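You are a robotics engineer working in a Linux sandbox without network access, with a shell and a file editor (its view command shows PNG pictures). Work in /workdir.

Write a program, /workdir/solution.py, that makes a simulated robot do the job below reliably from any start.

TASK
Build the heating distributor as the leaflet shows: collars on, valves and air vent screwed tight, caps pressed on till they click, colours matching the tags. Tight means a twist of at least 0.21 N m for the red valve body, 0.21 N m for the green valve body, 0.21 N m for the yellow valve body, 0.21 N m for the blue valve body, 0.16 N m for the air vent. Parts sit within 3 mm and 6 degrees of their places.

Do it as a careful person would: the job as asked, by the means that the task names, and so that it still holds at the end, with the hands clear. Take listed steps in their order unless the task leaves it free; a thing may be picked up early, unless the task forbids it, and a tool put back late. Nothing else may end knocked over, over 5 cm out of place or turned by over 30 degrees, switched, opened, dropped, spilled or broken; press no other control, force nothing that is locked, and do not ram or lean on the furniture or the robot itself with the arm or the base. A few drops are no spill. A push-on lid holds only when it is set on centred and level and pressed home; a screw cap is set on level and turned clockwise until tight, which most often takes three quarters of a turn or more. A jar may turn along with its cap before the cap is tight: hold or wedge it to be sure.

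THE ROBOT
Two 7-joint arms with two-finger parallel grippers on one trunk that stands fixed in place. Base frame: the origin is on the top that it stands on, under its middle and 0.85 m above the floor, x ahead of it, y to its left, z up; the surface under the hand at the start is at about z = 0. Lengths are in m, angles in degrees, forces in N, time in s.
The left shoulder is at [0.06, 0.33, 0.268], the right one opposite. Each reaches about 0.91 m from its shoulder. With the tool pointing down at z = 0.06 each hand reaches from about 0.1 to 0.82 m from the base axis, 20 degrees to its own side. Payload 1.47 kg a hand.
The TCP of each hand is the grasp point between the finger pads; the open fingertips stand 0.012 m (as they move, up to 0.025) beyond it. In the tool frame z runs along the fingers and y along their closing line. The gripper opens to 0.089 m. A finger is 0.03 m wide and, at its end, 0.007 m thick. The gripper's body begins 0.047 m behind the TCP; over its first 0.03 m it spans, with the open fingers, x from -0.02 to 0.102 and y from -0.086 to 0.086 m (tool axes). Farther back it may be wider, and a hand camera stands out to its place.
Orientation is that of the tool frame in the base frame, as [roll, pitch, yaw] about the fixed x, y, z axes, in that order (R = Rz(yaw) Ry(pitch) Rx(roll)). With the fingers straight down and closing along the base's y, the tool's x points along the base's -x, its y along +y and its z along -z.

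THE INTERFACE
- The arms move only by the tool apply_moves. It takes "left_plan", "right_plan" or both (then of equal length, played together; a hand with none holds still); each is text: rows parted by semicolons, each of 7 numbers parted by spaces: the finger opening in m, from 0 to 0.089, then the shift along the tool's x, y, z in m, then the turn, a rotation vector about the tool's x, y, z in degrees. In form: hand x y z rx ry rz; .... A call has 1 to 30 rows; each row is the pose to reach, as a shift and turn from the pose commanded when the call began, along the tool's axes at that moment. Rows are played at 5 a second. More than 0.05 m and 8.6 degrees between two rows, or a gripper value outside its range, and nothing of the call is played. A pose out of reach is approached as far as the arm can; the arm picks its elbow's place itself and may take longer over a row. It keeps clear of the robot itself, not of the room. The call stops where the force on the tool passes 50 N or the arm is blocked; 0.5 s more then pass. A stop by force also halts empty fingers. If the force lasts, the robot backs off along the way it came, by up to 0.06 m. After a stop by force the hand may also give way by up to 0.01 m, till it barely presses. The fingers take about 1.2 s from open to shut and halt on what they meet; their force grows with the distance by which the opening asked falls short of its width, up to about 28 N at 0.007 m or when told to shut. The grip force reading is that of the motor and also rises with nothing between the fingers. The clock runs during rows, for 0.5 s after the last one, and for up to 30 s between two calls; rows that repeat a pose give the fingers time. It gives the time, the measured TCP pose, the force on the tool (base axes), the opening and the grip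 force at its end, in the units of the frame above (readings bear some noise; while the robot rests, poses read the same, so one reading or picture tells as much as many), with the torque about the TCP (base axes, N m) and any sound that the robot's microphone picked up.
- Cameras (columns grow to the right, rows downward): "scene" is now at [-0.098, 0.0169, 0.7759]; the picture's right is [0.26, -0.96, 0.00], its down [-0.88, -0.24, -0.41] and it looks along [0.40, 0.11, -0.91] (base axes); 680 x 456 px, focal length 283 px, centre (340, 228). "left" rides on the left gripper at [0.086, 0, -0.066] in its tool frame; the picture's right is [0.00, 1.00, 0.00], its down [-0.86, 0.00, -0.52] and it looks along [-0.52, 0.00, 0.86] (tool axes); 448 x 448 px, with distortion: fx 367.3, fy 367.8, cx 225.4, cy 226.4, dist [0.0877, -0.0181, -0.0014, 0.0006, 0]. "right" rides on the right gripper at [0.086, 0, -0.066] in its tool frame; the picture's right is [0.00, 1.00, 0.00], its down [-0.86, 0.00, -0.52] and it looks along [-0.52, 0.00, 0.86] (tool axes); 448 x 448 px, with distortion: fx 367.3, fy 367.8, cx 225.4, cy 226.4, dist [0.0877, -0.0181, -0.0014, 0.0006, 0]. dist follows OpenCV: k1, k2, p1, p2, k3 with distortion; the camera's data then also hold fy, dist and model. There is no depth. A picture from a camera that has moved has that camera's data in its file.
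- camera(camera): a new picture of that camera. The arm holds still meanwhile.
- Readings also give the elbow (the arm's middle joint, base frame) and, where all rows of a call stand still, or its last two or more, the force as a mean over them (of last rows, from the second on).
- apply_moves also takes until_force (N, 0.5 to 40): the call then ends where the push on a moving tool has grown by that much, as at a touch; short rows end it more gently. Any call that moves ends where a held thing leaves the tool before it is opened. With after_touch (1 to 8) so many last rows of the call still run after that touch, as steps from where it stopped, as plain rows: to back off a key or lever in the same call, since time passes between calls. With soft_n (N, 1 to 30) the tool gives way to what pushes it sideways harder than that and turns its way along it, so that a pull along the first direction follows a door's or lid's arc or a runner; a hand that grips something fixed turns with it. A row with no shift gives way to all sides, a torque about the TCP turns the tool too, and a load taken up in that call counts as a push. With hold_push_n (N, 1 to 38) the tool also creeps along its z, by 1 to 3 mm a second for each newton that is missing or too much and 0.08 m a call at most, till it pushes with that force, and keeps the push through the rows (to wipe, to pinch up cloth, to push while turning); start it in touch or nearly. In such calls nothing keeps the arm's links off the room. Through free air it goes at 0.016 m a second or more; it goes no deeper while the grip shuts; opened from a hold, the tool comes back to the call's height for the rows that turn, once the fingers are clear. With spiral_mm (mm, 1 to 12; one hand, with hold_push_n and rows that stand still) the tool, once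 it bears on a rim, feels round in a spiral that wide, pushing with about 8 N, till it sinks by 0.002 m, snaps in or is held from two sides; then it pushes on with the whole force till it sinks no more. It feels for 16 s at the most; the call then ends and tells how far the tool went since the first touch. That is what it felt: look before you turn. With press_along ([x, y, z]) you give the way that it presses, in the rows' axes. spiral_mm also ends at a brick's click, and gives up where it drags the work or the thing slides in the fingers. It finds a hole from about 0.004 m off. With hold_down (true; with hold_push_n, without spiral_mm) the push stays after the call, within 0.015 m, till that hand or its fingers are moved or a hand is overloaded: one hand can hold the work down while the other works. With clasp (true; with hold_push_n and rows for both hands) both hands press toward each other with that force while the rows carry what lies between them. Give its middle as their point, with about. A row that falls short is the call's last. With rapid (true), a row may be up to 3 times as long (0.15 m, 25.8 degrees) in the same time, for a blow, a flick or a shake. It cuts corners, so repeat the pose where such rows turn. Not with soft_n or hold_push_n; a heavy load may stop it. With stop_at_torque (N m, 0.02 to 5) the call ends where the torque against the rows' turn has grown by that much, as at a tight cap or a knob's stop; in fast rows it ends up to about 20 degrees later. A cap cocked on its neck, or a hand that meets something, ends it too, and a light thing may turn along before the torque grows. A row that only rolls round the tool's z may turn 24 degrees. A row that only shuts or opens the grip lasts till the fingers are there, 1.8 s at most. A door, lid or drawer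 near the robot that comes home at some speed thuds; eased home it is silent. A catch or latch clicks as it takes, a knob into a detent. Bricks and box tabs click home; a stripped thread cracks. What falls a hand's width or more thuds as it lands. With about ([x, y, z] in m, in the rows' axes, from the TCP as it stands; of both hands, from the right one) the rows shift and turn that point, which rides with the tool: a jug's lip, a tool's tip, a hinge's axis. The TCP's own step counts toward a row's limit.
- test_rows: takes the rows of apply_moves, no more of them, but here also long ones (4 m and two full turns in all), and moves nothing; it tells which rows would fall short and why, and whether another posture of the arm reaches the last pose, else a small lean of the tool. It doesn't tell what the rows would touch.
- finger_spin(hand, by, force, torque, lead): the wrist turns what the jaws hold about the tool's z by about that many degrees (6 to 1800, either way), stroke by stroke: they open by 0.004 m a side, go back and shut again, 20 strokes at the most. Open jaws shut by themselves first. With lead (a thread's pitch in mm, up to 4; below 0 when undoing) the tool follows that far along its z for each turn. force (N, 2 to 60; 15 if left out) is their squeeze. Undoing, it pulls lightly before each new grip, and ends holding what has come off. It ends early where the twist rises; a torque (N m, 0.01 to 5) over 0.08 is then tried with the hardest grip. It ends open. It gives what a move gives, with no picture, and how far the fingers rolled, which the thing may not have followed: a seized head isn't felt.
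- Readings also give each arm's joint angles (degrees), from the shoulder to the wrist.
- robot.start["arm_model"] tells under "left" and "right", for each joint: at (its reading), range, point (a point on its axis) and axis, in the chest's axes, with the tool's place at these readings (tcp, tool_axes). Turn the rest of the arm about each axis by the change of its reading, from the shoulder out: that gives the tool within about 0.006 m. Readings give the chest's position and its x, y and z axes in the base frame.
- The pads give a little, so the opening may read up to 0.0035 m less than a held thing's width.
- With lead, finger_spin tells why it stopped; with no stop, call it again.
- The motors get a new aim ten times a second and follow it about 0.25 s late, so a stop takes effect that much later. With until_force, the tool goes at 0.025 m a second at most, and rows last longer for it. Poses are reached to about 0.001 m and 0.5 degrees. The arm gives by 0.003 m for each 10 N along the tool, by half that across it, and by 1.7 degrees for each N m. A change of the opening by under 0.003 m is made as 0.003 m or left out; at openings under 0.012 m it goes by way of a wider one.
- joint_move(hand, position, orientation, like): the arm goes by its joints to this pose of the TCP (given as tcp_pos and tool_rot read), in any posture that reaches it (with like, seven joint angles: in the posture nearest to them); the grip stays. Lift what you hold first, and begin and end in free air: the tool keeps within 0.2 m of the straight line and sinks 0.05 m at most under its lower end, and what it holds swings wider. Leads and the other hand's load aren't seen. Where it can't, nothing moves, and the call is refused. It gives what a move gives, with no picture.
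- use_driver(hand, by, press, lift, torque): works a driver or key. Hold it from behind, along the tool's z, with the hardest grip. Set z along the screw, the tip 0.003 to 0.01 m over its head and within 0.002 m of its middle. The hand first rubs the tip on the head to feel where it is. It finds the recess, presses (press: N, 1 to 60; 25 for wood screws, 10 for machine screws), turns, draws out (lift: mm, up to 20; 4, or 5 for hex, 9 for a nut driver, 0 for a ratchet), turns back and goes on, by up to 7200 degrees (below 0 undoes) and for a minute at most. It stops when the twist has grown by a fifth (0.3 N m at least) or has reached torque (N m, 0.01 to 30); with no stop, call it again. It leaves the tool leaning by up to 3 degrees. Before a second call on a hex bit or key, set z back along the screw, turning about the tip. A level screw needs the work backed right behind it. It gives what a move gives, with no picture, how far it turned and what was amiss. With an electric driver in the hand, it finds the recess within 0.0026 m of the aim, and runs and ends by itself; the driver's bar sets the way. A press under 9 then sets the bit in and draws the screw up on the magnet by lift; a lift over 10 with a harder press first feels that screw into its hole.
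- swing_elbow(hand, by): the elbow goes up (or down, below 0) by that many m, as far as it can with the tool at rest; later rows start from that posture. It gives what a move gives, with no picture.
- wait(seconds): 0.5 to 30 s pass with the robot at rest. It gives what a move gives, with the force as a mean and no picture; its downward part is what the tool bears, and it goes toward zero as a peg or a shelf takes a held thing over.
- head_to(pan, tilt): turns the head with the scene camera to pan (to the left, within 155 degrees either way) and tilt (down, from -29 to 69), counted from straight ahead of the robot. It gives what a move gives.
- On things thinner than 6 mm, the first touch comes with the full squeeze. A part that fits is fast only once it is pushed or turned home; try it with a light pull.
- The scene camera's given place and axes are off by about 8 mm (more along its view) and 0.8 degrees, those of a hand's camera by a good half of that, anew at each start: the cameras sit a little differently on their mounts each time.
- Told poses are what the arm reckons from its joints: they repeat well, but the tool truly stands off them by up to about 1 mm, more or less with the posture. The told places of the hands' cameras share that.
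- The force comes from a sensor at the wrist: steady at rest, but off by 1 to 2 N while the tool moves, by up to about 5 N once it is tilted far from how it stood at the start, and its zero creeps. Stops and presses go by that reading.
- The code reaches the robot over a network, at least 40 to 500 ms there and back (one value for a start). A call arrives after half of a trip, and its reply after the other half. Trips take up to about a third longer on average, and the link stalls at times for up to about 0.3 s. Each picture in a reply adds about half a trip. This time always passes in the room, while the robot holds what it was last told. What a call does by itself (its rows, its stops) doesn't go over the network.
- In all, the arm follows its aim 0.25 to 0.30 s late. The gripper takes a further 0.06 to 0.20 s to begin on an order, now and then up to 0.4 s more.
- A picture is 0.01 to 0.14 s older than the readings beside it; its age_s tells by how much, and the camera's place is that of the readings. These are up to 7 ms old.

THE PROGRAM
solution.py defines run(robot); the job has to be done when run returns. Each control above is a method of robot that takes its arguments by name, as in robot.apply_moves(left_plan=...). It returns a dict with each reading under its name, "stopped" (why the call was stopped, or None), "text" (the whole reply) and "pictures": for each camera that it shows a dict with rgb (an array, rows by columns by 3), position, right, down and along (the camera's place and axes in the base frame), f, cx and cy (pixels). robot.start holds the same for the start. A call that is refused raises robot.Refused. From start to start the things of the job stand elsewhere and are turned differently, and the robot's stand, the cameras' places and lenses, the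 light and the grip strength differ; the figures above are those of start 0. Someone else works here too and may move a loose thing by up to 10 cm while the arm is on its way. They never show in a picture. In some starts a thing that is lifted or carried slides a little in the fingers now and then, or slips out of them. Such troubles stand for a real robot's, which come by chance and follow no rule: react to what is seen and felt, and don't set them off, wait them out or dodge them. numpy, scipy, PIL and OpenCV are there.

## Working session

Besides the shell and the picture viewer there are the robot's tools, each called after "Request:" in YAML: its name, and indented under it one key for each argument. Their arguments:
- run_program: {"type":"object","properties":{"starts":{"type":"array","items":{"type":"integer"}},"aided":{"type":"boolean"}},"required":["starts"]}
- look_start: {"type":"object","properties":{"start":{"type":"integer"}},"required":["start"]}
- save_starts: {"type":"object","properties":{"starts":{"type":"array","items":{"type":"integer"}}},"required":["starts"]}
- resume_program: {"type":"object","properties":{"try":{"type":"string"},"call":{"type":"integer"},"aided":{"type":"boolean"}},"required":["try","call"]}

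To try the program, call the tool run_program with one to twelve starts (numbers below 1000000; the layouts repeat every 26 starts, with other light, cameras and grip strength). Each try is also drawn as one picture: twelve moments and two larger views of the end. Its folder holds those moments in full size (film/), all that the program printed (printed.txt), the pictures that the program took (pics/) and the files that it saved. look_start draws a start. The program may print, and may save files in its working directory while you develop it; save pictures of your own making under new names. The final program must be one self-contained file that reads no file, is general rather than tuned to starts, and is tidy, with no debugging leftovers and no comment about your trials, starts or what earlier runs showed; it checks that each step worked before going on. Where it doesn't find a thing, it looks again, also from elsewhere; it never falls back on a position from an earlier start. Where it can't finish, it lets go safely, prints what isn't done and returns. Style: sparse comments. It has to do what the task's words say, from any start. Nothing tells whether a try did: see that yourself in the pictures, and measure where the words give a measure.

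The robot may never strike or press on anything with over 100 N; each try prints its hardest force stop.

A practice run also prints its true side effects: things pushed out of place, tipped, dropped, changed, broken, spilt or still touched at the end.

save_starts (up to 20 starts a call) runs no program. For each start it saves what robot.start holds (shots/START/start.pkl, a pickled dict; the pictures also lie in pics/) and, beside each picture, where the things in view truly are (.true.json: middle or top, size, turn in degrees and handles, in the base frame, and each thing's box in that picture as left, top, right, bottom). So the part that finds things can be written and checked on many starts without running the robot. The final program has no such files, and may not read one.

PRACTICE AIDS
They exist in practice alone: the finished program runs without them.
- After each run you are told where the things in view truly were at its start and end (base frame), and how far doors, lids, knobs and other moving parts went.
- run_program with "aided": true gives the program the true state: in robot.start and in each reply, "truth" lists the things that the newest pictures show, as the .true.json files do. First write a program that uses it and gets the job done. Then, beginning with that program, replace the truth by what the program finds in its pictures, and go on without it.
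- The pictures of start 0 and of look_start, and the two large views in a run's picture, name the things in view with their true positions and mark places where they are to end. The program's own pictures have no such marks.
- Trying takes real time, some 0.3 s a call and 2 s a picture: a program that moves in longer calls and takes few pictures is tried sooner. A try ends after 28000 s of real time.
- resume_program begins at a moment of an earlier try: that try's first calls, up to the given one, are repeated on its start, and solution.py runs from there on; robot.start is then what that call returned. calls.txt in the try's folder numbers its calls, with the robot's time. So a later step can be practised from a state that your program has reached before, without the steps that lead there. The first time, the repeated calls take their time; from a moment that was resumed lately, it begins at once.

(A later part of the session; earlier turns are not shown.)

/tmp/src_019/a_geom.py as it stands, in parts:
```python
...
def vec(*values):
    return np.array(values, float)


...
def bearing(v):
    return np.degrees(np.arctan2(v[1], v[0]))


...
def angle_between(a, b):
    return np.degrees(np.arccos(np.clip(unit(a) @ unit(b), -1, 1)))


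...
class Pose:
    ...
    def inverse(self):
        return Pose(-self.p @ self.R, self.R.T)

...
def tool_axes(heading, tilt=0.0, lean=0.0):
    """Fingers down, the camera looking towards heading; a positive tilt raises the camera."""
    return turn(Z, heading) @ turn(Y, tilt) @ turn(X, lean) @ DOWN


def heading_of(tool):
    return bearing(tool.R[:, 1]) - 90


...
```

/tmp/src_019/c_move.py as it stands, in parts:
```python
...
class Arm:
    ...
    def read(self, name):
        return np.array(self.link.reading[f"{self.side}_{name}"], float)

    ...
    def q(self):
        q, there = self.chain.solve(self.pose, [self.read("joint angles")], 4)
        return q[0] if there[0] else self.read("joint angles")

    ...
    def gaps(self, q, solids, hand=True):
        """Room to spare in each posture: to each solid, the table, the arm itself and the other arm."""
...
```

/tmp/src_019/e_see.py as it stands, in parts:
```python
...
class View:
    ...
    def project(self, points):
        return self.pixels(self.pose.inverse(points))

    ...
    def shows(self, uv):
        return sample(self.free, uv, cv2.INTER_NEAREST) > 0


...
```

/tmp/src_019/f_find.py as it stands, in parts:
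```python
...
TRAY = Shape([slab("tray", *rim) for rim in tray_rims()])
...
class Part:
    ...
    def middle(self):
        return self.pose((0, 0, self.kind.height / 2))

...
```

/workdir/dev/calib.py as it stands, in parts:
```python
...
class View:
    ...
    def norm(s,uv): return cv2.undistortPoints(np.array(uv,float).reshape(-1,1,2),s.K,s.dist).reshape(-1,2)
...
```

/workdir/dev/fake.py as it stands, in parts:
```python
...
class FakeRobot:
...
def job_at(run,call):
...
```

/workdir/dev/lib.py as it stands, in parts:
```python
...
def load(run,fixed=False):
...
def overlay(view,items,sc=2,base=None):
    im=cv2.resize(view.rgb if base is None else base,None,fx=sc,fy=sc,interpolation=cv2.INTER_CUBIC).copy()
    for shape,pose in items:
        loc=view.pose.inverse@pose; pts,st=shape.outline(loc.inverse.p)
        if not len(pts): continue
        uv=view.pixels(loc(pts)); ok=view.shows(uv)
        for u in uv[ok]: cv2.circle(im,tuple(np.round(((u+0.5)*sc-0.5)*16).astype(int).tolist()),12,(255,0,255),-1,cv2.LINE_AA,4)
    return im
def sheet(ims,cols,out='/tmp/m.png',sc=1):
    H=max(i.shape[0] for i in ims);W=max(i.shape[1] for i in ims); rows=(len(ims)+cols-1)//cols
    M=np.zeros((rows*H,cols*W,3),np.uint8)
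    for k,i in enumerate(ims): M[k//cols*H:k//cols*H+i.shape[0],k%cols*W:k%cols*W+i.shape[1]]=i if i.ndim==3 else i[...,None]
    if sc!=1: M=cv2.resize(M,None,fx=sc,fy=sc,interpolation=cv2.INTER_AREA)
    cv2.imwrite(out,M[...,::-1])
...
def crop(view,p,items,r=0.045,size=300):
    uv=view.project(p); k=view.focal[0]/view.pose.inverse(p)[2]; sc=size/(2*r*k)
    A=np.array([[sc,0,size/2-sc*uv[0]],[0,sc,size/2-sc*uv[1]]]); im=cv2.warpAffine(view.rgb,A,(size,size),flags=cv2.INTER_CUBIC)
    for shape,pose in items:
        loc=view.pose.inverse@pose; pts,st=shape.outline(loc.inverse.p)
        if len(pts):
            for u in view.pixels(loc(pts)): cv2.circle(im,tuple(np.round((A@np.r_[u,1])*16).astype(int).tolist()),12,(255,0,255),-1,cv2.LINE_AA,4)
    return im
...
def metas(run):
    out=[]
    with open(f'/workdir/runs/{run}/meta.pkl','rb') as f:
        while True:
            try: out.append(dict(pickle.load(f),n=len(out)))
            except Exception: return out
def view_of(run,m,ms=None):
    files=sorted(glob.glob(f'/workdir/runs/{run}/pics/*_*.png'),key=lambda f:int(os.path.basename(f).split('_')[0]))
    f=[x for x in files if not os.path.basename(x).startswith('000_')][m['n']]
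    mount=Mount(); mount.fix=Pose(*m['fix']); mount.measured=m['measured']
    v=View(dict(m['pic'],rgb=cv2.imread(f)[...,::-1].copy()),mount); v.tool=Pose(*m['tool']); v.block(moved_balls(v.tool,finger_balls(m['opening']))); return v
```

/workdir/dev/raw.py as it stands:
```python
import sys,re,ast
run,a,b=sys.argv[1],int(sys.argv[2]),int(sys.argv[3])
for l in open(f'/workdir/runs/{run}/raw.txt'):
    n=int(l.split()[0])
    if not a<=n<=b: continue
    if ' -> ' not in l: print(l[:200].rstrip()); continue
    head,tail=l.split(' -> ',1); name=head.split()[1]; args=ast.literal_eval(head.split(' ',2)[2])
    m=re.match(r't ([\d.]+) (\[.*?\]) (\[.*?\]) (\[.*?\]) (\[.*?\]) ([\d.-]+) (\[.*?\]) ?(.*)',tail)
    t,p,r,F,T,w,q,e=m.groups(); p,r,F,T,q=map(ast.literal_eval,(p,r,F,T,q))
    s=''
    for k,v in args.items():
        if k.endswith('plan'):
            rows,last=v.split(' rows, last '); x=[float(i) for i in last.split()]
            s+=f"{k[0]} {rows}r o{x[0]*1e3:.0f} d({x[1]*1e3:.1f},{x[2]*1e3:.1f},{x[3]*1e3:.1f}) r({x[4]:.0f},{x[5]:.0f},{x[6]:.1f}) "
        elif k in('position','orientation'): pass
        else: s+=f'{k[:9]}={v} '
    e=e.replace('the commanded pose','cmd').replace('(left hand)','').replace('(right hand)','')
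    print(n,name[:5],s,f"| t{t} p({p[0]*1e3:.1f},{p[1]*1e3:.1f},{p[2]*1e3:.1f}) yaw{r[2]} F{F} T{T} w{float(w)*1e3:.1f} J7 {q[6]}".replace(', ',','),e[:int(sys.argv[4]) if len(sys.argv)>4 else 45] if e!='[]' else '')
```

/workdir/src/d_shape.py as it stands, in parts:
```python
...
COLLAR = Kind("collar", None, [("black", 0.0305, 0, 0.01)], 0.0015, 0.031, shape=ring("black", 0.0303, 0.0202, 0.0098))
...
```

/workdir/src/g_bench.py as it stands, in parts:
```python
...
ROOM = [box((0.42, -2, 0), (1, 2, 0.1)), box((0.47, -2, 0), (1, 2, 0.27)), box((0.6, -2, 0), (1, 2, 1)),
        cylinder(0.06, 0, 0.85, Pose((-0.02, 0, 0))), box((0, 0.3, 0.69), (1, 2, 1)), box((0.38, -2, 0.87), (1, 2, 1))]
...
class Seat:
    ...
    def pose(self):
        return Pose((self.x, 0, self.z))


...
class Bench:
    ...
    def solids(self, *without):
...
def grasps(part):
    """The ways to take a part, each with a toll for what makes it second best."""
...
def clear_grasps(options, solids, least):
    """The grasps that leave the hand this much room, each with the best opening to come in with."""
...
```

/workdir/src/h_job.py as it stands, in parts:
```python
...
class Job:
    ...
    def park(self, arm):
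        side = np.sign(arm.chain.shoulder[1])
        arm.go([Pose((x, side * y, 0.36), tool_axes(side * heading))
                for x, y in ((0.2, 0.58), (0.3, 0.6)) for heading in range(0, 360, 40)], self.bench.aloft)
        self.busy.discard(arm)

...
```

View /workdir/runs/020_start28/film.png

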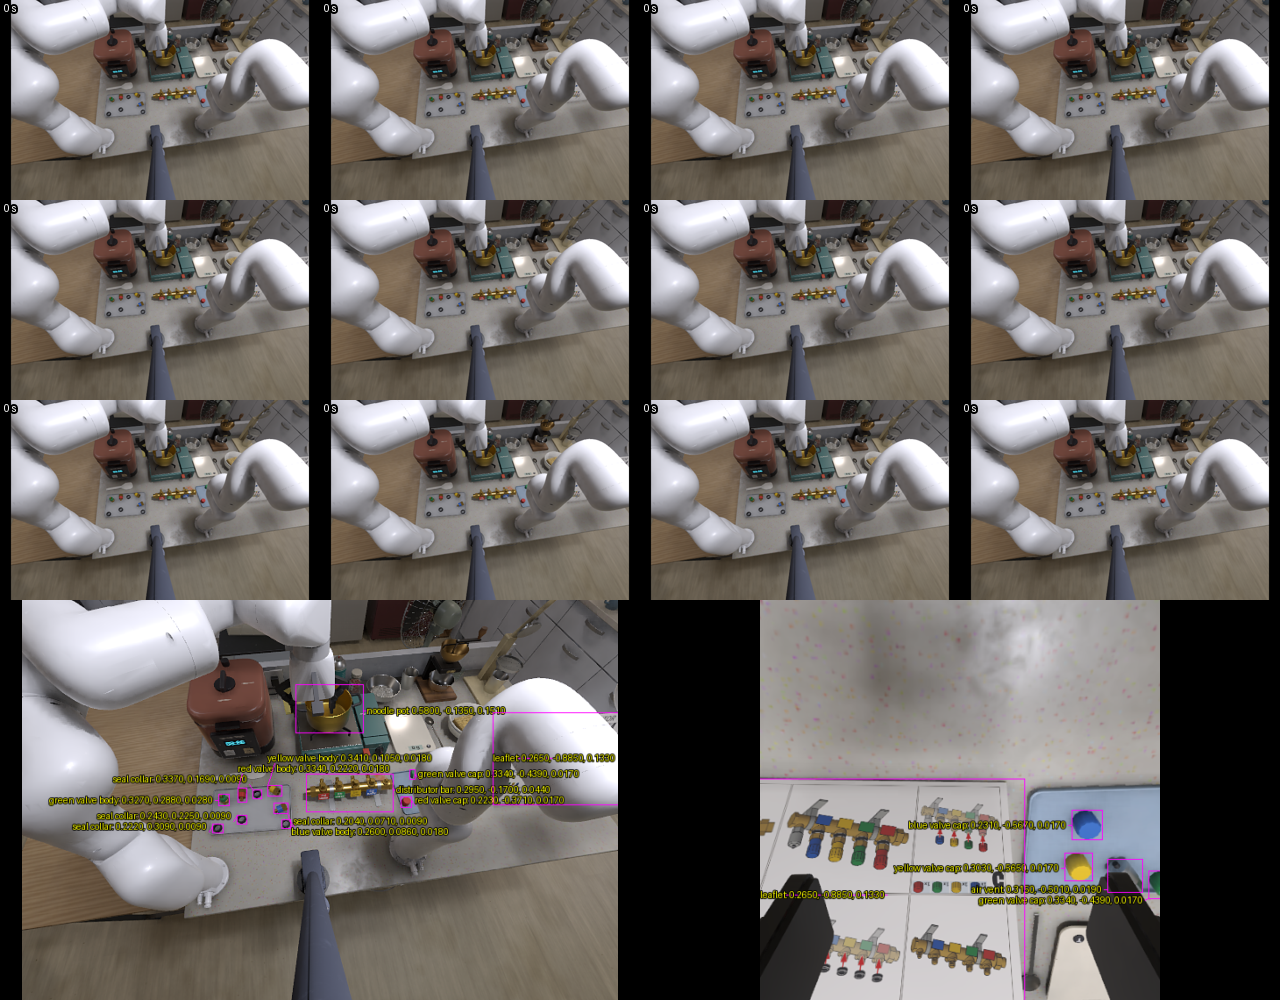

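```bash
cd /workdir; cat dev/fake.py; ls shots | head -40 | tr '\n' ' '; python3 dev/raw.py 020_start38 66 84 120; grep -n "" runs/020_start38/log.txt | sed -n 1,60p | cut -c1-260
```

```text
exec(open('/workdir/dev/lib.py').read())
LOG=sys.stdout
class FakeRobot:
    class Refused(Exception): pass
    def __init__(self,start):
        self.start=pickle.load(open(f'/workdir/shots/{start}/start.pkl','rb')); self.r=dict(self.start); self.r['text']=''; self.r['stopped']=None
        self.ch={s:Chain(self.start['arm_model'][s],np.array(self.start['chest position'])) for s in ('left','right')}; self.n=0
    def put(self,side,q,opening=None):
        p=self.ch[side].pose(np.array(q,float)); self.r=dict(self.r)
        self.r.update({f'{side}_joint angles':list(q),f'{side}_tcp_pos':p.p,f'{side}_tool_rot':Rotation.from_matrix(p.R).as_euler('xyz',degrees=True)})
        if opening is not None: self.r[f'{side}_opening']=opening
        self.n+=1
        return self.r
    def joint_move(self,hand,position,orientation,like): return self.put(hand,like)
    def apply_moves(self,left_plan=None,right_plan=None,**k):
        side='left' if left_plan else 'right'; ch=self.ch[side]; q=np.array(self.r[f'{side}_joint angles'],float); p0=ch.pose(q)
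        for row in (left_plan or right_plan).split(';'):
            x=vec(*map(float,row.split())); qq,ok=ch.solve(p0@nudge(x[1:]),[q]); q=qq[0]
        if not ok[0]: print('FAKE: out of reach')
        return self.put(side,q,max(x[0],self.minw))
    minw=0.03
def job_at(run,call):
    s=int(run.split('start')[1])%26
    m=[m for m in metas(run) if m['call']<=call][-1]; r=FakeRobot(s); job=Job(r); b=job.bench
    for a in job.arms: job.link.reading=r.put(a.side,m['q'][a.side],m['opening']); a.mount.measured=True
    b.bar=Pose(*m['bar']); b.trays=[Pose(*t) for t in m['trays']]
    b.tags=[n.split()[0] for n,*_ in m['seats'][4:8]]; b.seats=[s for st in leaflet_steps(b.tags) for s in st]
    for s_,(n,x,z,st) in zip(b.seats,m['seats']): s_.z,s_.state=z,st
    b.parts=[Part(K[n],Pose(*p),me) for n,p,me in m['parts']]
    job.busy={a for a in job.arms if a.side==m['cam']}
    return job,r,m
0 1 10 11 12 13 14 15 16 17 18 19 2 20 21 22 23 24 25 3 4 5 6 7 8 9 66 apply l 4r o43 d(0.4,0.4,-82.5) r(0,0,0.0)  | t146.5 p(179.5,75.9,175.6) yaw-1.3 F[-0.4,-0.1,0.0] T[0.02,-0.04,-0.01] w42.8 J7 82.6 
67 camer camera=left  | t146.5 p(179.5,75.9,175.6) yaw-1.3 F[-0.4,-0.1,0.0] T[0.02,-0.04,-0.01] w42.8 J7 82.6 
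68 joint hand=left  | t150.7 p(293.0,272.3,179.0) yaw59.5 F[-0.3,-0.1,0.2] T[0.02,-0.03,0.0] w42.8 J7 98.4 
69 joint hand=left  | t152.6 p(223.9,454.6,175.3) yaw120.3 F[-0.4,-0.3,0.2] T[0.05,-0.06,-0.01] w42.8 J7 113.6 
70 camer camera=left  | t152.6 p(223.9,454.6,175.3) yaw120.3 F[-0.4,-0.3,0.2] T[0.05,-0.06,-0.01] w42.8 J7 113.6 
71 apply l 8r o21 d(-113.6,10.4,10.5) r(-0,40,0.3)  | t157.4 p(289.7,361.2,164.2) yaw120.1 F[-0.5,-0.2,0.3] T[0.0,-0.06,-0.05] w20.9 J7 149.5 
72 apply l 1r o21 d(0.5,0.5,-0.3) r(0,-0,0.1)  | t158.4 p(290.1,361.3,165.5) yaw119.7 F[-0.4,-0.4,0.3] T[0.02,-0.05,-0.06] w20.9 J7 149.0 
73 apply l 17r o21 d(-0.3,0.7,169.2) r(0,0,0.0) until_for=5  | t167.4 p(236.3,456.2,35.4) yaw119.7 F[-0.1,-0.4,0.3] T[0.02,-0.02,-0.03] w20.9 J7 157.2 
74 apply l 1r o0 d(0.0,0.0,0.0) r(0,0,0.0)  | t168.8 p(236.3,456.1,35.5) yaw119.7 F[-0.1,-0.6,1.1] T[0.04,-0.05,-0.06] w6.8 J7 157.2 
75 apply l 7r o0 d(102.7,-0.6,-122.0) r(0,0,0.0)  | t171.1 p(236.2,455.8,194.7) yaw119.7 F[-0.1,-0.5,-0.1] T[0.05,0.01,-0.04] w6.1 J7 135.8 
76 joint hand=left  | t172.6 p(235.9,455.6,205.3) yaw119.7 F[-0.4,-0.3,0.4] T[0.01,-0.05,-0.06] w6.1 J7 134.1 
77 joint hand=left  | t176.8 p(243.1,187.1,202.2) yaw-27.5 F[-0.2,-0.1,-0.1] T[0.02,0.0,-0.01] w6.1 J7 -3.1 
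78 joint hand=left  | t180.7 p(195.6,-35.5,204.7) yaw-160.0 F[0.0,0.0,0.2] T[0.01,-0.01,0.0] w0.0 J7 -129.7 ['heard: thud', 'stopped : the held thing left the tool; cmd is now the measured one']
79 joint hand=left  | t184.6 p(224.8,516.7,175.1) yaw0.0 F[-0.3,-0.2,0.3] T[0.04,-0.04,0.0] w0.0 J7 -30.2 
80 camer camera=left  | t184.6 p(224.8,516.7,175.1) yaw0.0 F[-0.3,-0.2,0.3] T[0.04,-0.04,0.0] w0.0 J7 -30.2 
81 apply l 1r o38 d(1.2,0.7,10.1) r(0,-0,-0.0)  | t189.1 p(226.4,515.8,165.3) yaw-0.1 F[-0.4,-0.4,0.4] T[0.07,-0.05,0.0] w38.2 J7 -29.8 
82 apply l 16r o38 d(0.4,-0.2,134.9) r(0,0,0.0) until_for=5  | t196.9 p(226.3,516.0,30.0) yaw-0.1 F[-0.4,-0.4,0.5] T[0.06,-0.05,0.0] w38.2 J7 -30.5 
83 apply l 1r o0 d(0.0,0.0,0.0) r(0,0,0.0)  | t198.5 p(226.4,516.1,30.1) yaw-0.1 F[-0.2,-0.5,0.6] T[0.06,-0.01,0.0] w29.9 J7 -30.5 
84 apply l 3r o0 d(0.0,0.0,-59.9) r(0,0,0.0)  | t199.9 p(226.5,516.1,90.1) yaw0.0 F[-0.2,-0.4,-0.2] T[0.09,-0.03,-0.01] w29.9 J7 -29.7 
1:survey 0.63 [0.313 0.076 0.   ] 179.0 [array([ 0.255, -0.294,  0.   ]), array([0.295, 0.412, 0.   ])]
2:calib right [ 1.6  1.8  0.1 -1.4 -2.1  9.7 -0.   0.   0. ] [0.44, 0.43, 0.48, 0.46]
3:calib right [-1.1  0.5 -0.1 -1.7 -2.4 10.  -0.   0.1  0.2] [0.8, 0.75, 0.75, 0.72]
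4:calib left [ 0.  -0.9  0.1 -0.6 -4.6 12.3 -0.  -0.2 -0.1] [0.79, 0.74, 0.78, 0.83]
5:tags ['red', 'green', 'yellow', 'blue'] 1.12
6:parts [('blue valve', [0.271, 0.43, 0.018], 0.59), ('green valve', [0.309, 0.496, 0.018], 0.57), ('yellow valve', [0.285, 0.351, 0.018], 0.52), ('red valve', [0.36, 0.446, 0.018], 0.5), ('green cap', [0.255, -0.395, 0.017], 0.49), ('air vent', [0.211, -0.337
7:t 96.9 call 50 [0, 0, 0, 0, 0, 0, 0, 0, 0, 0, 0, 0, 0]
8:   hover collar [(0.69, [0.5, -2.5, 0.0])]
9:   grasp [0.2326 0.2952 0.009 ] [0. 0. 1.] toll 41 room 2.4 open 0.038 tilt 0 False
10:   held collar [(0.79, [-0.1, 0.0, 0.1, 0.2, -0.0]), (0.79, [-0.3, 0.0, 0.3, 0.2, -0.0])] 
11:   bar [0.82 0.54 0.49] moved [-0.1  0. ]
12:   set_on collar x -0.095 (0, 0) touched True foot 0.0659 aim [0.1753 0.0755 0.    ]
13:   bar [0.83 0.47 0.47] moved [ 0.  -0.2]
14:   inspect collar edge 0.79 paint 0.94 dz 0.6
15:t 146.5 call 67 [2, 0, 0, 0, 0, 0, 0, 0, 0, 0, 0, 0, 0]
16:   hover collar [(0.72, [-0.7, -0.1, 0.0])]
17:   grasp [0.2234 0.4543 0.009 ] [0. 0. 1.] toll 130 room 7.0 open 0.021 tilt 40 False
18:   HEARD ['heard: thud'] call 78
19:TROUBLE the left arm was stopped on its way call 78
20:t 180.7 call 78 [2, 0, 0, 0, 0, 0, 0, 0, 0, 0, 0, 0, 0]
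21:   hover collar [(0.64, [0.5, -0.4, 0.0])]
22:   grasp [0.2261 0.516  0.009 ] [0. 0. 1.] toll 30 room 2.4 open 0.038 tilt 0 False
23:   held collar [(0.78, [-0.4, 0.2, 0.0, 0.3, -0.0]), (0.78, [-0.4, 0.2, 0.1, 0.4, -0.0])] 
24:   bar [0.82 0.66 0.53] moved [-0. -0.]
25:   set_on collar x -0.037 (0, 0) touched True foot 0.0661 aim [0.2333 0.0745 0.    ]
26:   bar [0.81 0.54 0.55] moved [-0.1 -0.1]
27:   inspect collar edge 0.8 paint 0.99 dz 0.5
28:t 222.4 call 98 [2, 2, 0, 0, 0, 0, 0, 0, 0, 0, 0, 0, 0]
29:   hover red valve [(0.68, [-0.1, -0.3, 0.0])]
30:   grasp [0.3597 0.4464 0.0179] [0.86 0.51 0.  ] toll 181 room 2.0 open 0.0463 tilt 0 False
31:   put 0 at [0.32  0.176 0.014] tool z [ 0.    0.01 -1.  ] cost 20
32:t 265.4 call 113 [2, 2, 0, 0, 0, 0, 0, 0, 0, 0, 0, 0, 0]
33:TROUBLE the fingers can't get at the collar call 113
34:t 265.4 call 113 [2, 2, 0, 0, 0, 0, 0, 0, 0, 0, 0, 0, 0]
35:t 268.7 call 115 [2, 2, 0, 0, 0, 0, 0, 0, 0, 0, 0, 0, 0]
36:TROUBLE the fingers can't get at the collar call 115
37:t 268.7 call 115 [2, 2, 0, 0, 0, 0, 0, 0, 0, 0, 0, 0, 0]
38:t 272.8 call 117 [2, 2, 0, 0, 0, 0, 0, 0, 0, 0, 0, 0, 0]
39:TROUBLE the fingers can't get at the collar call 117
40:t 272.8 call 117 [2, 2, 0, 0, 0, 0, 0, 0, 0, 0, 0, 0, 0]
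41:t 276.9 call 119 [2, 2, 0, 0, 0, 0, 0, 0, 0, 0, 0, 0, 0]
42:TROUBLE the fingers can't get at the collar call 119
43:t 276.9 call 119 [2, 2, 0, 0, 0, 0, 0, 0, 0, 0, 0, 0, 0]
44:t 282.6 call 121 [2, 2, 0, 0, 0, 0, 0, 0, 0, 0, 0, 0, 0]
45:TROUBLE the fingers can't get at the collar call 121
46:t 282.6 call 121 [2, 2, 0, 0, 0, 0, 0, 0, 0, 0, 0, 0, 0]
47:t 291.7 call 125 [2, 2, 0, 0, 0, 0, 0, 0, 0, 0, 0, 0, 0]
48:TROUBLE the fingers can't get at the collar call 125
49:t 291.7 call 125 [2, 2, 0, 0, 0, 0, 0, 0, 0, 0, 0, 0, 0]
50:t 296.4 call 127 [2, 2, 0, 0, 0, 0, 0, 0, 0, 0, 0, 0, 0]
51:TROUBLE the fingers can't get at the collar call 127
52:t 296.4 call 127 [2, 2, 0, 0, 0, 0, 0, 0, 0, 0, 0, 0, 0]
53:t 303.1 call 129 [2, 2, 0, 0, 0, 0, 0, 0, 0, 0, 0, 0, 0]
54:TROUBLE the fingers can't get at the collar call 129
55:t 303.1 call 129 [2, 2, 0, 0, 0, 0, 0, 0, 0, 0, 0, 0, 0]
56:t 308.2 call 131 [2, 2, 0, 0, 0, 0, 0, 0, 0, 0, 0, 0, 0]
57:TROUBLE the fingers can't get at the collar call 131
```

View /workdir/runs/020_start38/film.png

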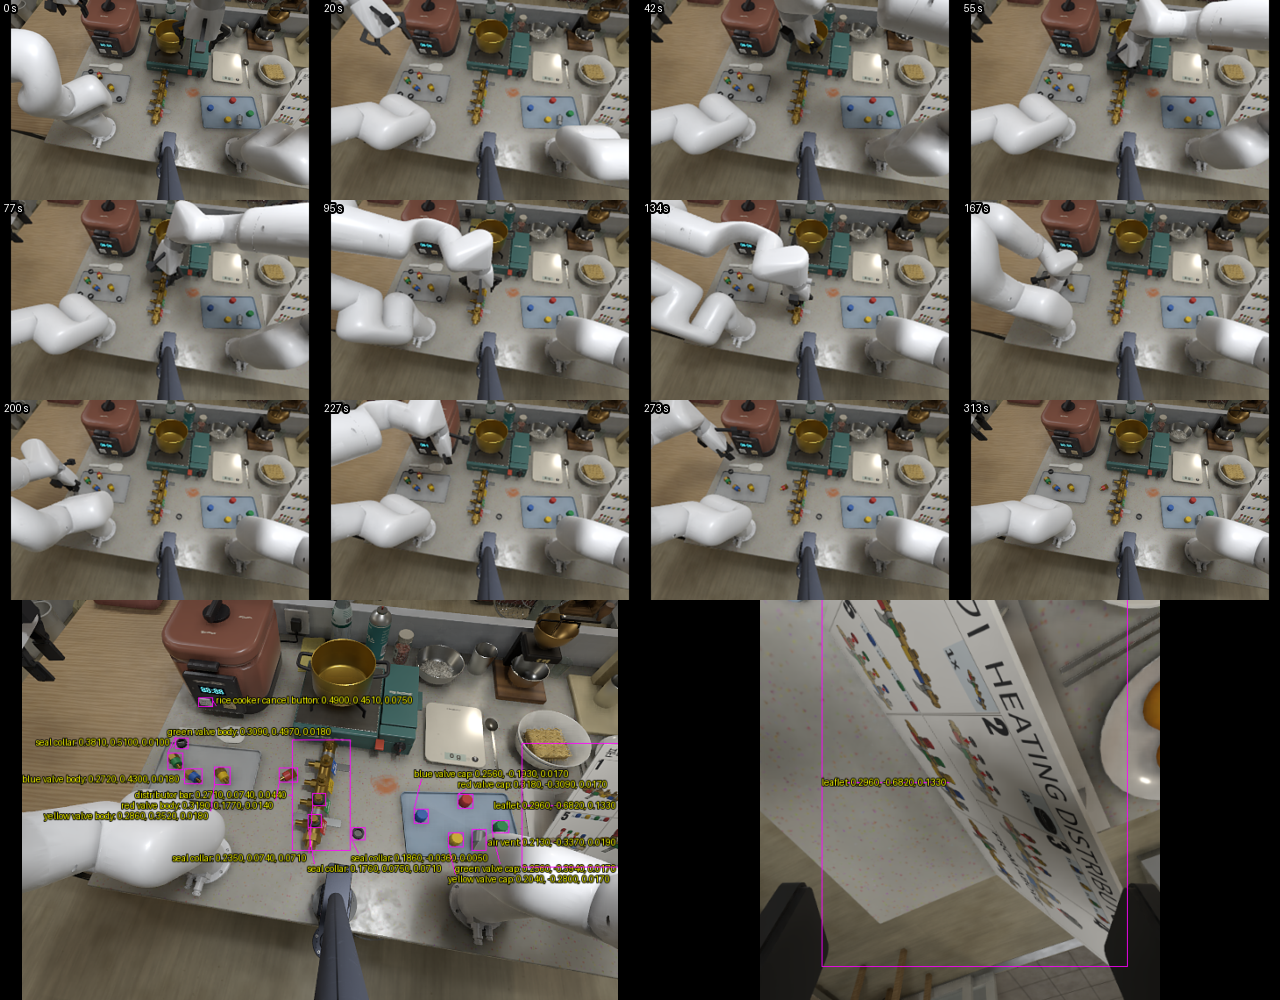

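```bash
cd /workdir; cat > /tmp/t4.py <<'EOF'
exec(open('/workdir/dev/fake.py').read())
job,r,m=job_at('020_start38',113); b=job.bench
print([(p.kind.name,p.middle.round(3).tolist()) for p in b.parts if p.middle[1]>0]); print([ (t.p.round(3),bearing(t.R[:,0]).round()) for t in b.trays])
part=[p for p in b.parts if p.kind is COLLAR][0]; print('in tray',[t.inverse(part.middle).round(4) for t in b.trays])
for least in (0.0015,-0.001):
    o=clear_grasps(list(grasps(part)),b.solids(part),least); print(least,len(o),[(round(g.toll),round(heading_of(g.pose)),round(angle_between(g.pose.axis,-Z)),round(g.room*1e3,1)) for g in o[:12]])
    o=clear_grasps(list(grasps(part)),b.solids(part)[len(ROOM):],least); print(' no room',len(o),[(round(g.toll),round(heading_of(g.pose)),round(angle_between(g.pose.axis,-Z)),round(g.room*1e3,1)) for g in o[:12]])
v=view_of('020_start38',[x for x in metas('020_start38') if x['call']>113][0])
sheet([overlay(v,[(TRAY,t) for t in b.trays]+[(p.kind.shape,p.pose) for p in b.parts])],1)
# start 28
for s in range(26):
    r=FakeRobot(s); job=Job(r); out=[]
    for a in job.arms:
        g=a.gaps(a.q[None],job.bench.aloft)[:,0]
        out.append((a.side,a.pose.p.round(2).tolist(),round(g.min(),3),int(g.argmin())))
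    res=[]
    for a in job.arms:
        try: job.park(a); res.append('ok')
        except Trouble as e: res.append('FAIL')
    print(s,out,res)
EOF
python3 /tmp/t4.py
```

```text
[('yellow valve', [0.285, 0.351, 0.018]), ('red valve', [0.36, 0.447, 0.018]), ('green valve', [0.308, 0.497, 0.018]), ('blue valve', [0.271, 0.43, 0.018]), ('collar', [0.38, 0.509, 0.009])]
[(array([ 0.252, -0.293,  0.   ]), np.float64(98.0)), (array([0.295, 0.408, 0.   ]), np.float64(92.0))]
in tray [array([ 0.7761, -0.2417,  0.009 ]), array([ 0.0972, -0.0895,  0.009 ])]
0.0015 0 []
 no room 78 [(0, 80, 0, np.float64(7.0)), (0, 90, 0, np.float64(7.0)), (0, -260, 0, np.float64(7.0)), (0, -100, 0, np.float64(7.0)), (0, -90, 0, np.float64(7.0)), (0, -80, 0, np.float64(7.0)), (5, -250, 0, np.float64(5.7)), (5, -70, 0, np.float64(5.7)), (10, 80, 0, np.float64(7.0)), (10, 90, 0, np.float64(7.0)), (10, 90, 0, np.float64(7.0)), (10, -260, 0, np.float64(7.0))]
-0.001 0 []
 no room 96 [(0, 80, 0, np.float64(7.0)), (0, 90, 0, np.float64(7.0)), (0, -260, 0, np.float64(7.0)), (0, -100, 0, np.float64(7.0)), (0, -90, 0, np.float64(7.0)), (0, -80, 0, np.float64(7.0)), (5, -250, 0, np.float64(5.7)), (5, -70, 0, np.float64(5.7)), (10, 80, 0, np.float64(7.0)), (10, 90, 0, np.float64(7.0)), (10, 90, 0, np.float64(7.0)), (10, -260, 0, np.float64(7.0))]
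0 [('left', [0.16, 0.72, 0.32], np.float64(-0.075), 6), ('right', [0.52, -0.08, 0.34], np.float64(0.01), 12)] ['ok', 'ok']
1 [('left', [0.34, 0.19, 0.35], np.float64(0.038), 0), ('right', [0.37, -0.12, 0.37], np.float64(0.038), 0)] ['ok', 'ok']
2 [('left', [0.39, -0.06, 0.3], np.float64(0.015), 16), ('right', [0.07, -0.73, 0.36], np.float64(-0.075), 6)] ['FAIL', 'ok']
3 [('left', [0.36, 0.29, 0.34], np.float64(0.038), 0), ('right', [0.45, -0.12, 0.29], np.float64(0.001), 16)] ['ok', 'ok']
4 [('left', [0.4, 0.23, 0.31], np.float64(0.02), 16), ('right', [0.44, -0.13, 0.28], np.float64(-0.013), 16)] ['ok', 'ok']
5 [('left', [0.39, 0.24, 0.36], np.float64(0.038), 0), ('right', [0.37, -0.12, 0.38], np.float64(0.038), 0)] ['ok', 'ok']
6 [('left', [0.36, 0.15, 0.32], np.float64(0.016), 4), ('right', [0.36, -0.15, 0.38], np.float64(0.038), 0)] ['ok', 'ok']
7 [('left', [0.31, 0.24, 0.38], np.float64(-0.003), 4), ('right', [0.39, -0.04, 0.32], np.float64(0.038), 0)] ['ok', 'ok']
8 [('left', [0.43, 0.25, 0.28], np.float64(-0.007), 16), ('right', [0.36, -0.16, 0.37], np.float64(0.038), 0)] ['ok', 'ok']
9 [('left', [0.38, 0.09, 0.32], np.float64(-0.004), 4), ('right', [0.35, -0.18, 0.37], np.float64(0.038), 0)] ['ok', 'ok']
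10 [('left', [0.12, 0.73, 0.28], np.float64(-0.075), 6), ('right', [0.46, -0.02, 0.3], np.float64(0.009), 16)] ['FAIL', 'ok']
11 [('left', [0.38, 0.07, 0.38], np.float64(-0.014), 4), ('right', [0.38, -0.26, 0.36], np.float64(0.038), 0)] ['ok', 'ok']
12 [('left', [0.39, 0.36, 0.31], np.float64(0.019), 16), ('right', [0.46, -0.01, 0.37], np.float64(0.038), 0)] ['ok', 'ok']
13 [('left', [0.07, 0.73, 0.33], np.float64(-0.075), 6), ('right', [0.46, 0.01, 0.37], np.float64(0.038), 0)] ['ok', 'ok']
14 [('left', [0.44, 0.14, 0.29], np.float64(0.006), 16), ('right', [0.37, -0.28, 0.32], np.float64(0.038), 0)] ['ok', 'ok']
15 [('left', [0.46, 0.0, 0.3], np.float64(0.011), 4), ('right', [0.36, -0.29, 0.36], np.float64(0.038), 0)] ['FAIL', 'ok']
16 [('left', [0.37, 0.28, 0.32], np.float64(0.038), 0), ('right', [0.39, -0.03, 0.3], np.float64(0.012), 16)] ['ok', 'ok']
17 [('left', [0.45, 0.44, 0.28], np.float64(-0.048), 6), ('right', [0.46, -0.02, 0.35], np.float64(0.038), 0)] ['ok', 'ok']
18 [('left', [0.34, 0.19, 0.35], np.float64(0.038), 0), ('right', [0.38, -0.11, 0.31], np.float64(0.024), 16)] ['ok', 'ok']
19 [('left', [0.09, 0.73, 0.32], np.float64(-0.075), 6), ('right', [0.46, -0.02, 0.36], np.float64(0.038), 0)] ['ok', 'ok']
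20 [('left', [0.39, -0.04, 0.32], np.float64(0.005), 4), ('right', [0.07, -0.73, 0.36], np.float64(-0.075), 6)] ['FAIL', 'ok']
21 [('left', [0.43, 0.16, 0.3], np.float64(-0.002), 4), ('right', [0.38, -0.27, 0.35], np.float64(0.038), 0)] ['ok', 'ok']
22 [('left', [0.36, 0.15, 0.31], np.float64(0.01), 4), ('right', [0.36, -0.16, 0.36], np.float64(0.038), 0)] ['ok', 'ok']
23 [('left', [0.39, 0.06, 0.3], np.float64(-0.005), 4), ('right', [0.35, -0.3, 0.36], np.float64(0.038), 0)] ['ok', 'ok']
24 [('left', [0.41, 0.22, 0.3], np.float64(0.007), 16), ('right', [0.37, -0.11, 0.33], np.float64(0.038), 0)] ['ok', 'ok']
25 [('left', [0.16, 0.72, 0.37], np.float64(-0.075), 6), ('right', [0.46, -0.02, 0.35], np.float64(0.038), 0)] ['ok', 'ok']
```

View /tmp/m.png

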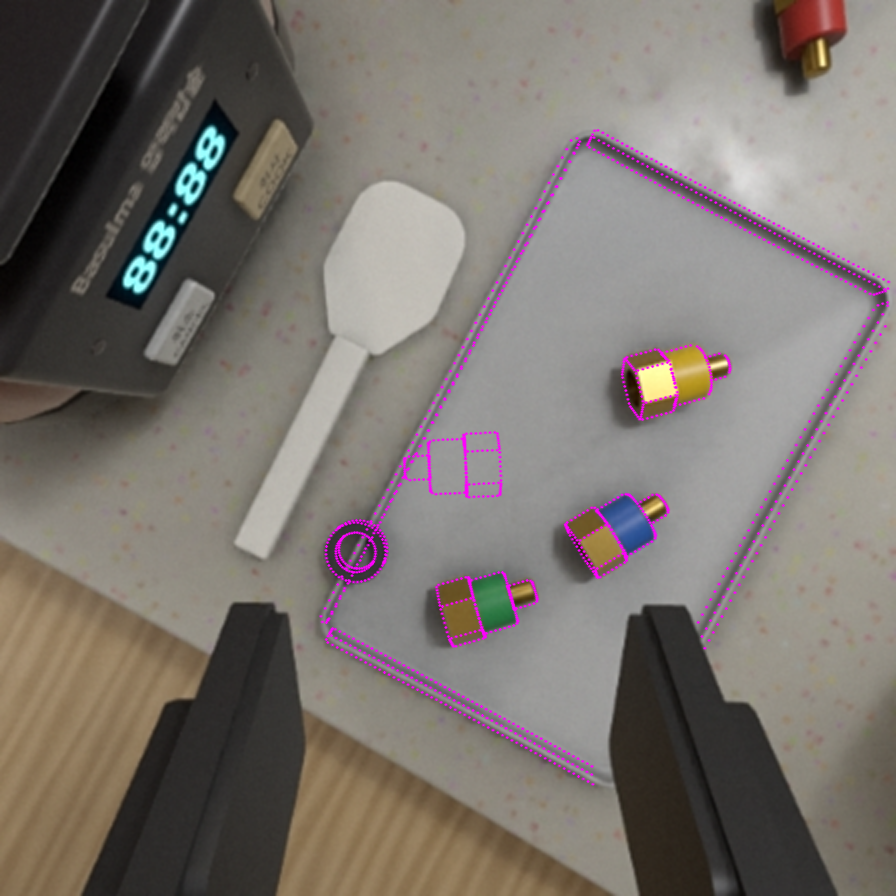

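```bash
cd /workdir; cat > /tmp/t5.py <<'EOF'
exec(open('/workdir/dev/lib.py').read())
run='020_start38'; ms=metas(run); ims=[]
p=vec(0.381,0.51,0.01)
for m in ms:
    v=view_of(run,m); uv=v.project(p)
    if v.shows(uv[None])[0] and np.abs(uv-224).max()<200: ims.append((np.linalg.norm(v.pose.p-p),m['call'],crop(v,p,[],r=0.035,size=330)))
ims.sort(key=lambda e:e[0]); print([(round(d,2),c) for d,c,_ in ims])
sheet([i[2] for i in ims[:8]],4)
import json
for s in range(26):
    T={}
    for f in glob.glob(f'/workdir/shots/{s}/pics/*.true.json'):
        d=json.load(open(f)); d=d if isinstance(d,list) else d.get('things',d)
        for t in d:
            if any(w in t['name'] for w in ('collar','valve','vent')): T[(t['name'],tuple(t['centre']))]=t
    odd=[(n,c) for (n,c) in T if not any(abs(c[2]-z)<0.0007 for z in ((0.009,) if 'collar' in n else (0.0165,) if 'cap' in n else (0.018,0.0275) if 'body' in n else (0.019,0.032)))]
    print(s,len(T),'xmax',max([c[0] for n,c in T],default=0),odd)
EOF
python3 /tmp/t5.py
```

```text
[(np.float64(0.26), 101), (np.float64(0.28), 129), (np.float64(0.29), 127), (np.float64(0.29), 119), (np.float64(0.3), 117), (np.float64(0.32), 131), (np.float64(0.32), 121), (np.float64(0.38), 123), (np.float64(0.39), 115), (np.float64(0.4), 125), (np.float64(0.45), 15), (np.float64(0.47), 12)]
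0 12 xmax 0.351 []
1 13 xmax 0.338 []
2 13 xmax 0.341 []
3 12 xmax 0.351 []
4 12 xmax 0.348 []
5 13 xmax 0.364 []
6 13 xmax 0.357 []
7 13 xmax 0.344 []
8 13 xmax 0.338 []
9 13 xmax 0.363 []
10 11 xmax 0.362 []
11 13 xmax 0.368 []
12 12 xmax 0.381 [('seal collar', (0.381, 0.51, 0.01))]
13 13 xmax 0.326 []
14 13 xmax 0.343 []
15 12 xmax 0.352 []
16 12 xmax 0.344 []
17 11 xmax 0.359 []
18 13 xmax 0.366 []
19 12 xmax 0.356 []
20 13 xmax 0.36 []
21 13 xmax 0.341 []
22 13 xmax 0.355 []
23 13 xmax 0.347 []
24 13 xmax 0.341 []
25 12 xmax 0.352 []
```

View /tmp/m.png

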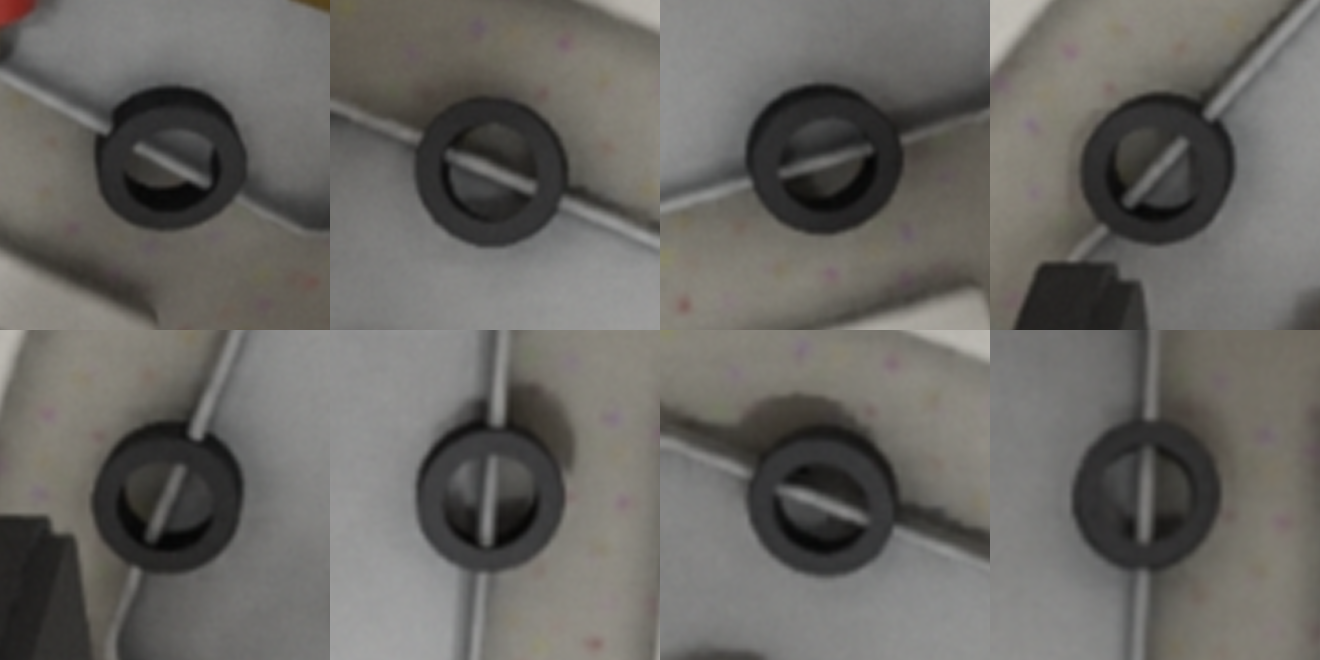

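```bash
cd /workdir; cat > /tmp/t6.py <<'EOF'
exec(open('/workdir/dev/fake.py').read())
for s in (2,10,15,20):
    r=FakeRobot(s); job=Job(r); a=job.arms[0]; al=job.bench.aloft
    poses=[Pose((x,y,0.36),tool_axes(h)) for x,y in ((0.2,0.58),(0.3,0.6)) for h in range(0,360,40)]
    ways=a.ways([[p] for p in poses],al,al); print(s,'q',a.q.round(),'gaps',a.gaps(a.q[None],al)[:,0].round(3),len(ways))
    for w in ways[:3]:
        leg=np.linspace(a.q,w.posture,30); g=a.gaps(leg,al); least=np.minimum(g[:,[0,-1]].min(1)-0.002,0.012)
        print('   ',w.posture.round(),[(int(i),round(g[i].min(),3),round(least[i],3),int(g[i].argmin())) for i in np.flatnonzero(g.min(1)<=least)])
EOF
python3 /tmp/t6.py; grep -n -B6 -A3 TROUBLE runs/020_start39/log.txt | cut -c1-200; grep -A4 SLIP runs/020_start39/log.txt | cut -c1-200; grep set_on runs/020_start39/log.txt | cut -c1-90
```

```text
2 q [  44.    5.    6.   98.   -1.   76. -130.] gaps [0.038 0.038 0.038 0.038 0.015 0.038 0.038 0.187 0.189 0.185 0.05  0.05
 0.05  0.05  0.05  0.05  0.015] 38
    [  12.  -35.  -43.  116.  -23.   91. -126.] [(4, np.float64(-0.012), np.float64(0.012), 11)]
    [  13.  -35.  -43.  116.  -23.   91. -125.] [(4, np.float64(-0.012), np.float64(0.012), 11)]
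    [  13.  -35.  -43.  116.  -23.   91. -125.] [(4, np.float64(-0.012), np.float64(0.012), 11)]
10 q [-81. -15.  -1. 124.  -0.  70.  99.] gaps [ 0.038  0.038  0.038  0.038 -0.     0.038 -0.075  0.187  0.162  0.292
  0.05   0.05   0.05   0.05   0.05   0.05   0.003] 45
    [  9. -33. -41. 116. -21.  90.  73.] [(16, np.float64(-0.006), np.float64(0.001), 1)]
    [ 12. -34. -43. 116. -22.  91. 114.] [(16, np.float64(-0.005), np.float64(0.001), 1)]
    [ 13. -35. -44. 116. -23.  91. 115.] [(16, np.float64(-0.005), np.float64(0.001), 1)]
15 q [  32.    8.    8.   96.   -1.   76. -140.] gaps [0.038 0.038 0.038 0.038 0.011 0.038 0.038 0.187 0.19  0.147 0.05  0.016
 0.05  0.05  0.05  0.05  0.011] 31
    [  12.  -35.  -43.  116.  -23.   91. -125.] [(4, np.float64(-0.012), np.float64(0.009), 12)]
    [  13.  -35.  -43.  116.  -23.   91. -125.] [(4, np.float64(-0.012), np.float64(0.009), 12)]
    [  13.  -35.  -43.  116.  -23.   91. -125.] [(4, np.float64(-0.012), np.float64(0.009), 12)]
20 q [  44.    3.    5.   98.   -0.   79. -131.] gaps [0.038 0.038 0.038 0.038 0.005 0.038 0.038 0.187 0.189 0.204 0.05  0.05
 0.05  0.05  0.05  0.05  0.05 ] 40
    [  12.  -35.  -43.  116.  -23.   91. -126.] [(4, np.float64(-0.012), np.float64(0.003), 10)]
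    [  13.  -35.  -43.  116.  -23.   91. -125.] [(4, np.float64(-0.013), np.float64(0.003), 10)]
    [  13.  -35.  -43.  116.  -23.   91. -125.] [(4, np.float64(-0.013), np.float64(0.003), 10)]
48-      twists [0.07, 0.14, 0.21, 0.2, 0.2, 0.15, 0.13, 0.09, 0.05, 0.03, -0.01, -0.04, -0.08, -0.14, -0.16, 0.12, 0.25, 0.41] w 0.0281
49-   bar [0.77 0.5  0.45] moved [-0.5  0.1]
50-   inspect green valve edge 0.73 paint 0.0 dz -0.1
51-t 288.1 call 173 [2, 2, 2, 2, 0, 2, 0, 0, 0, 0, 0, 0, 0]
52-   hover blue valve [(0.55, [0.4, 0.3, 0.0])]
53-   grasp [0.3132 0.7372 0.0275] [0. 0. 1.] toll 0 room 7.0 open 0.041 tilt 0 False
54:TROUBLE the blue valve was not gripped call 179
55-t 308.5 call 182 [2, 2, 2, 2, 0, 2, 0, 0, 0, 0, 0, 0, 0]
56-   hover yellow valve [(0.65, [0.2, -0.7, -0.0])]
57-   grasp [0.2983 0.6034 0.0275] [0. 0. 1.] toll 0 room 7.0 open 0.041 tilt 0 False
--
65-   stroke 155 of 280 stopped True T [-0.06  0.07 -0.01] F [ 0.6 -1.3  0.4] z 0.1213 total 1087
66-      twists [0.03, 0.11, 0.34] w 0.0318
67-   bar [0.75 0.42 0.46] moved [0.1 0. ]
68-   inspect yellow valve edge 0.75 paint 0.02 dz 0.2
69-t 389.1 call 230 [2, 2, 2, 2, 0, 2, 2, 0, 0, 0, 0, 0, 0]
70-   hover blue valve []
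71:TROUBLE the blue valve is not where it was call 235
72-t 396.8 call 235 [2, 2, 2, 2, 0, 2, 2, 0, 0, 0, 0, 0, 0]
73-   hover blue valve [(0.69, [-0.5, 0.2, -0.0])]
74-   grasp [0.2954 0.7964 0.0275] [0. 0. 1.] toll 0 room 7.0 open 0.041 tilt 0 False
   held air vent [(0.62, [-1.0, -1.1, 0.5, -2.8, -3.5]), (0.67, [-1.5, -1.0, 0.6, -4.4, -2.7])] SLIP
   bar [0.81 0.35 0.25] moved [ 0.1 -0.1]
   set_on air vent x 0.131 (0, 0) touched True foot 0.073 aim [0.3461 0.2208 0.    ]
   stroke 60 of 60 stopped False T [0.78 0.37 0.03] F [-2.6 -0.5  2.3] z 0.1236 total 60
   stroke 290 of 290 stopped False T [0.02 0.09 0.04] F [ 0.3 -0.2  0.4] z 0.123 total 350
   set_on collar x -0.095 (0, 0) touched True foot 0.066 aim [0.3053 0.4427 0.    ]
   set_on collar x -0.037 (0, 0) touched True foot 0.0661 aim [0.3163 0.3856 0.    ]
   set_on collar x 0.021 (0, 0) touched True foot 0.066 aim [0.3269 0.3287 0.    ]
   set_on collar x 0.079 (0, 0) touched True foot 0.0659 aim [0.3381 0.2715 0.    ]
   set_on green valve x -0.037 (0, 0) touched True foot 0.0815 aim [0.3162 0.3858 0.    ]
   set_on yellow valve x 0.021 (0, 0) touched True foot 0.0816 aim [0.3268 0.3291 0.    ]
   set_on blue valve x 0.079 (0, 0) touched True foot 0.0821 aim [0.3371 0.2721 0.    ]
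   set_on red valve x -0.095 (0, 0) touched True foot 0.0874 aim [0.3049 0.4432 0.    ]
   set_on red valve x -0.095 (2, 0) touched True foot 0.087 aim [0.3049 0.4432 0.    ]
   set_on red valve x -0.095 (-2, 0) touched True foot 0.0886 aim [0.3049 0.4432 0.    ]
   set_on red valve x -0.095 (0, 2) touched True foot 0.089 aim [0.3049 0.4432 0.    ]
   set_on red valve x -0.095 (0, -2) touched True foot 0.0888 aim [0.3049 0.4432 0.    ]
   set_on red valve x -0.095 (4, 0) touched True foot 0.0889 aim [0.3049 0.4432 0.    ]
   set_on red valve x -0.095 (-4, 0) touched True foot 0.0885 aim [0.3049 0.4432 0.    ]
   set_on red valve x -0.095 (0, 0) touched True foot 0.087 aim [0.3049 0.4429 0.    ]
   set_on red valve x -0.095 (2, 0) touched True foot 0.0823 aim [0.3049 0.4429 0.    ]
   set_on air vent x 0.131 (0, 0) touched True foot 0.073 aim [0.3461 0.2208 0.    ]
   set_on green cap x -0.037 (0, 0) touched True foot 0.1112 aim [0.3154 0.3869 0.    ]
   set_on yellow cap x 0.021 (0, 0) touched True foot 0.1111 aim [0.3256 0.3296 0.    ]
   set_on red cap x -0.095 (0, 0) touched True foot 0.1111 aim [0.305  0.4439 0.    ]
   set_on blue cap x 0.079 (0, 0) touched True foot 0.1212 aim [0.3367 0.2727 0.    ]
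   set_on blue cap x 0.079 (2, 0) touched True foot 0.1226 aim [0.3367 0.2727 0.    ]
   set_on blue cap x 0.079 (-2, 0) touched True foot 0.1227 aim [0.3367 0.2727 0.    ]
   set_on blue cap x 0.079 (0, 2) touched True foot 0.1227 aim [0.3367 0.2727 0.    ]
   set_on blue cap x 0.079 (0, -2) touched True foot 0.1184 aim [0.3367 0.2727 0.    ]
   set_on blue cap x 0.079 (4, 0) touched True foot 0.1227 aim [0.3367 0.2727 0.    ]
   set_on blue cap x 0.079 (-4, 0) touched True foot 0.1228 aim [0.3367 0.2727 0.    ]
   set_on blue cap x 0.079 (0, 0) touched True foot 0.1206 aim [0.3362 0.2724 0.    ]
   set_on blue cap x 0.079 (2, 0) touched True foot 0.1226 aim [0.3362 0.2724 0.    ]
   set_on blue cap x 0.079 (-2, 0) touched True foot 0.1113 aim [0.3362 0.2724 0.    ]
```

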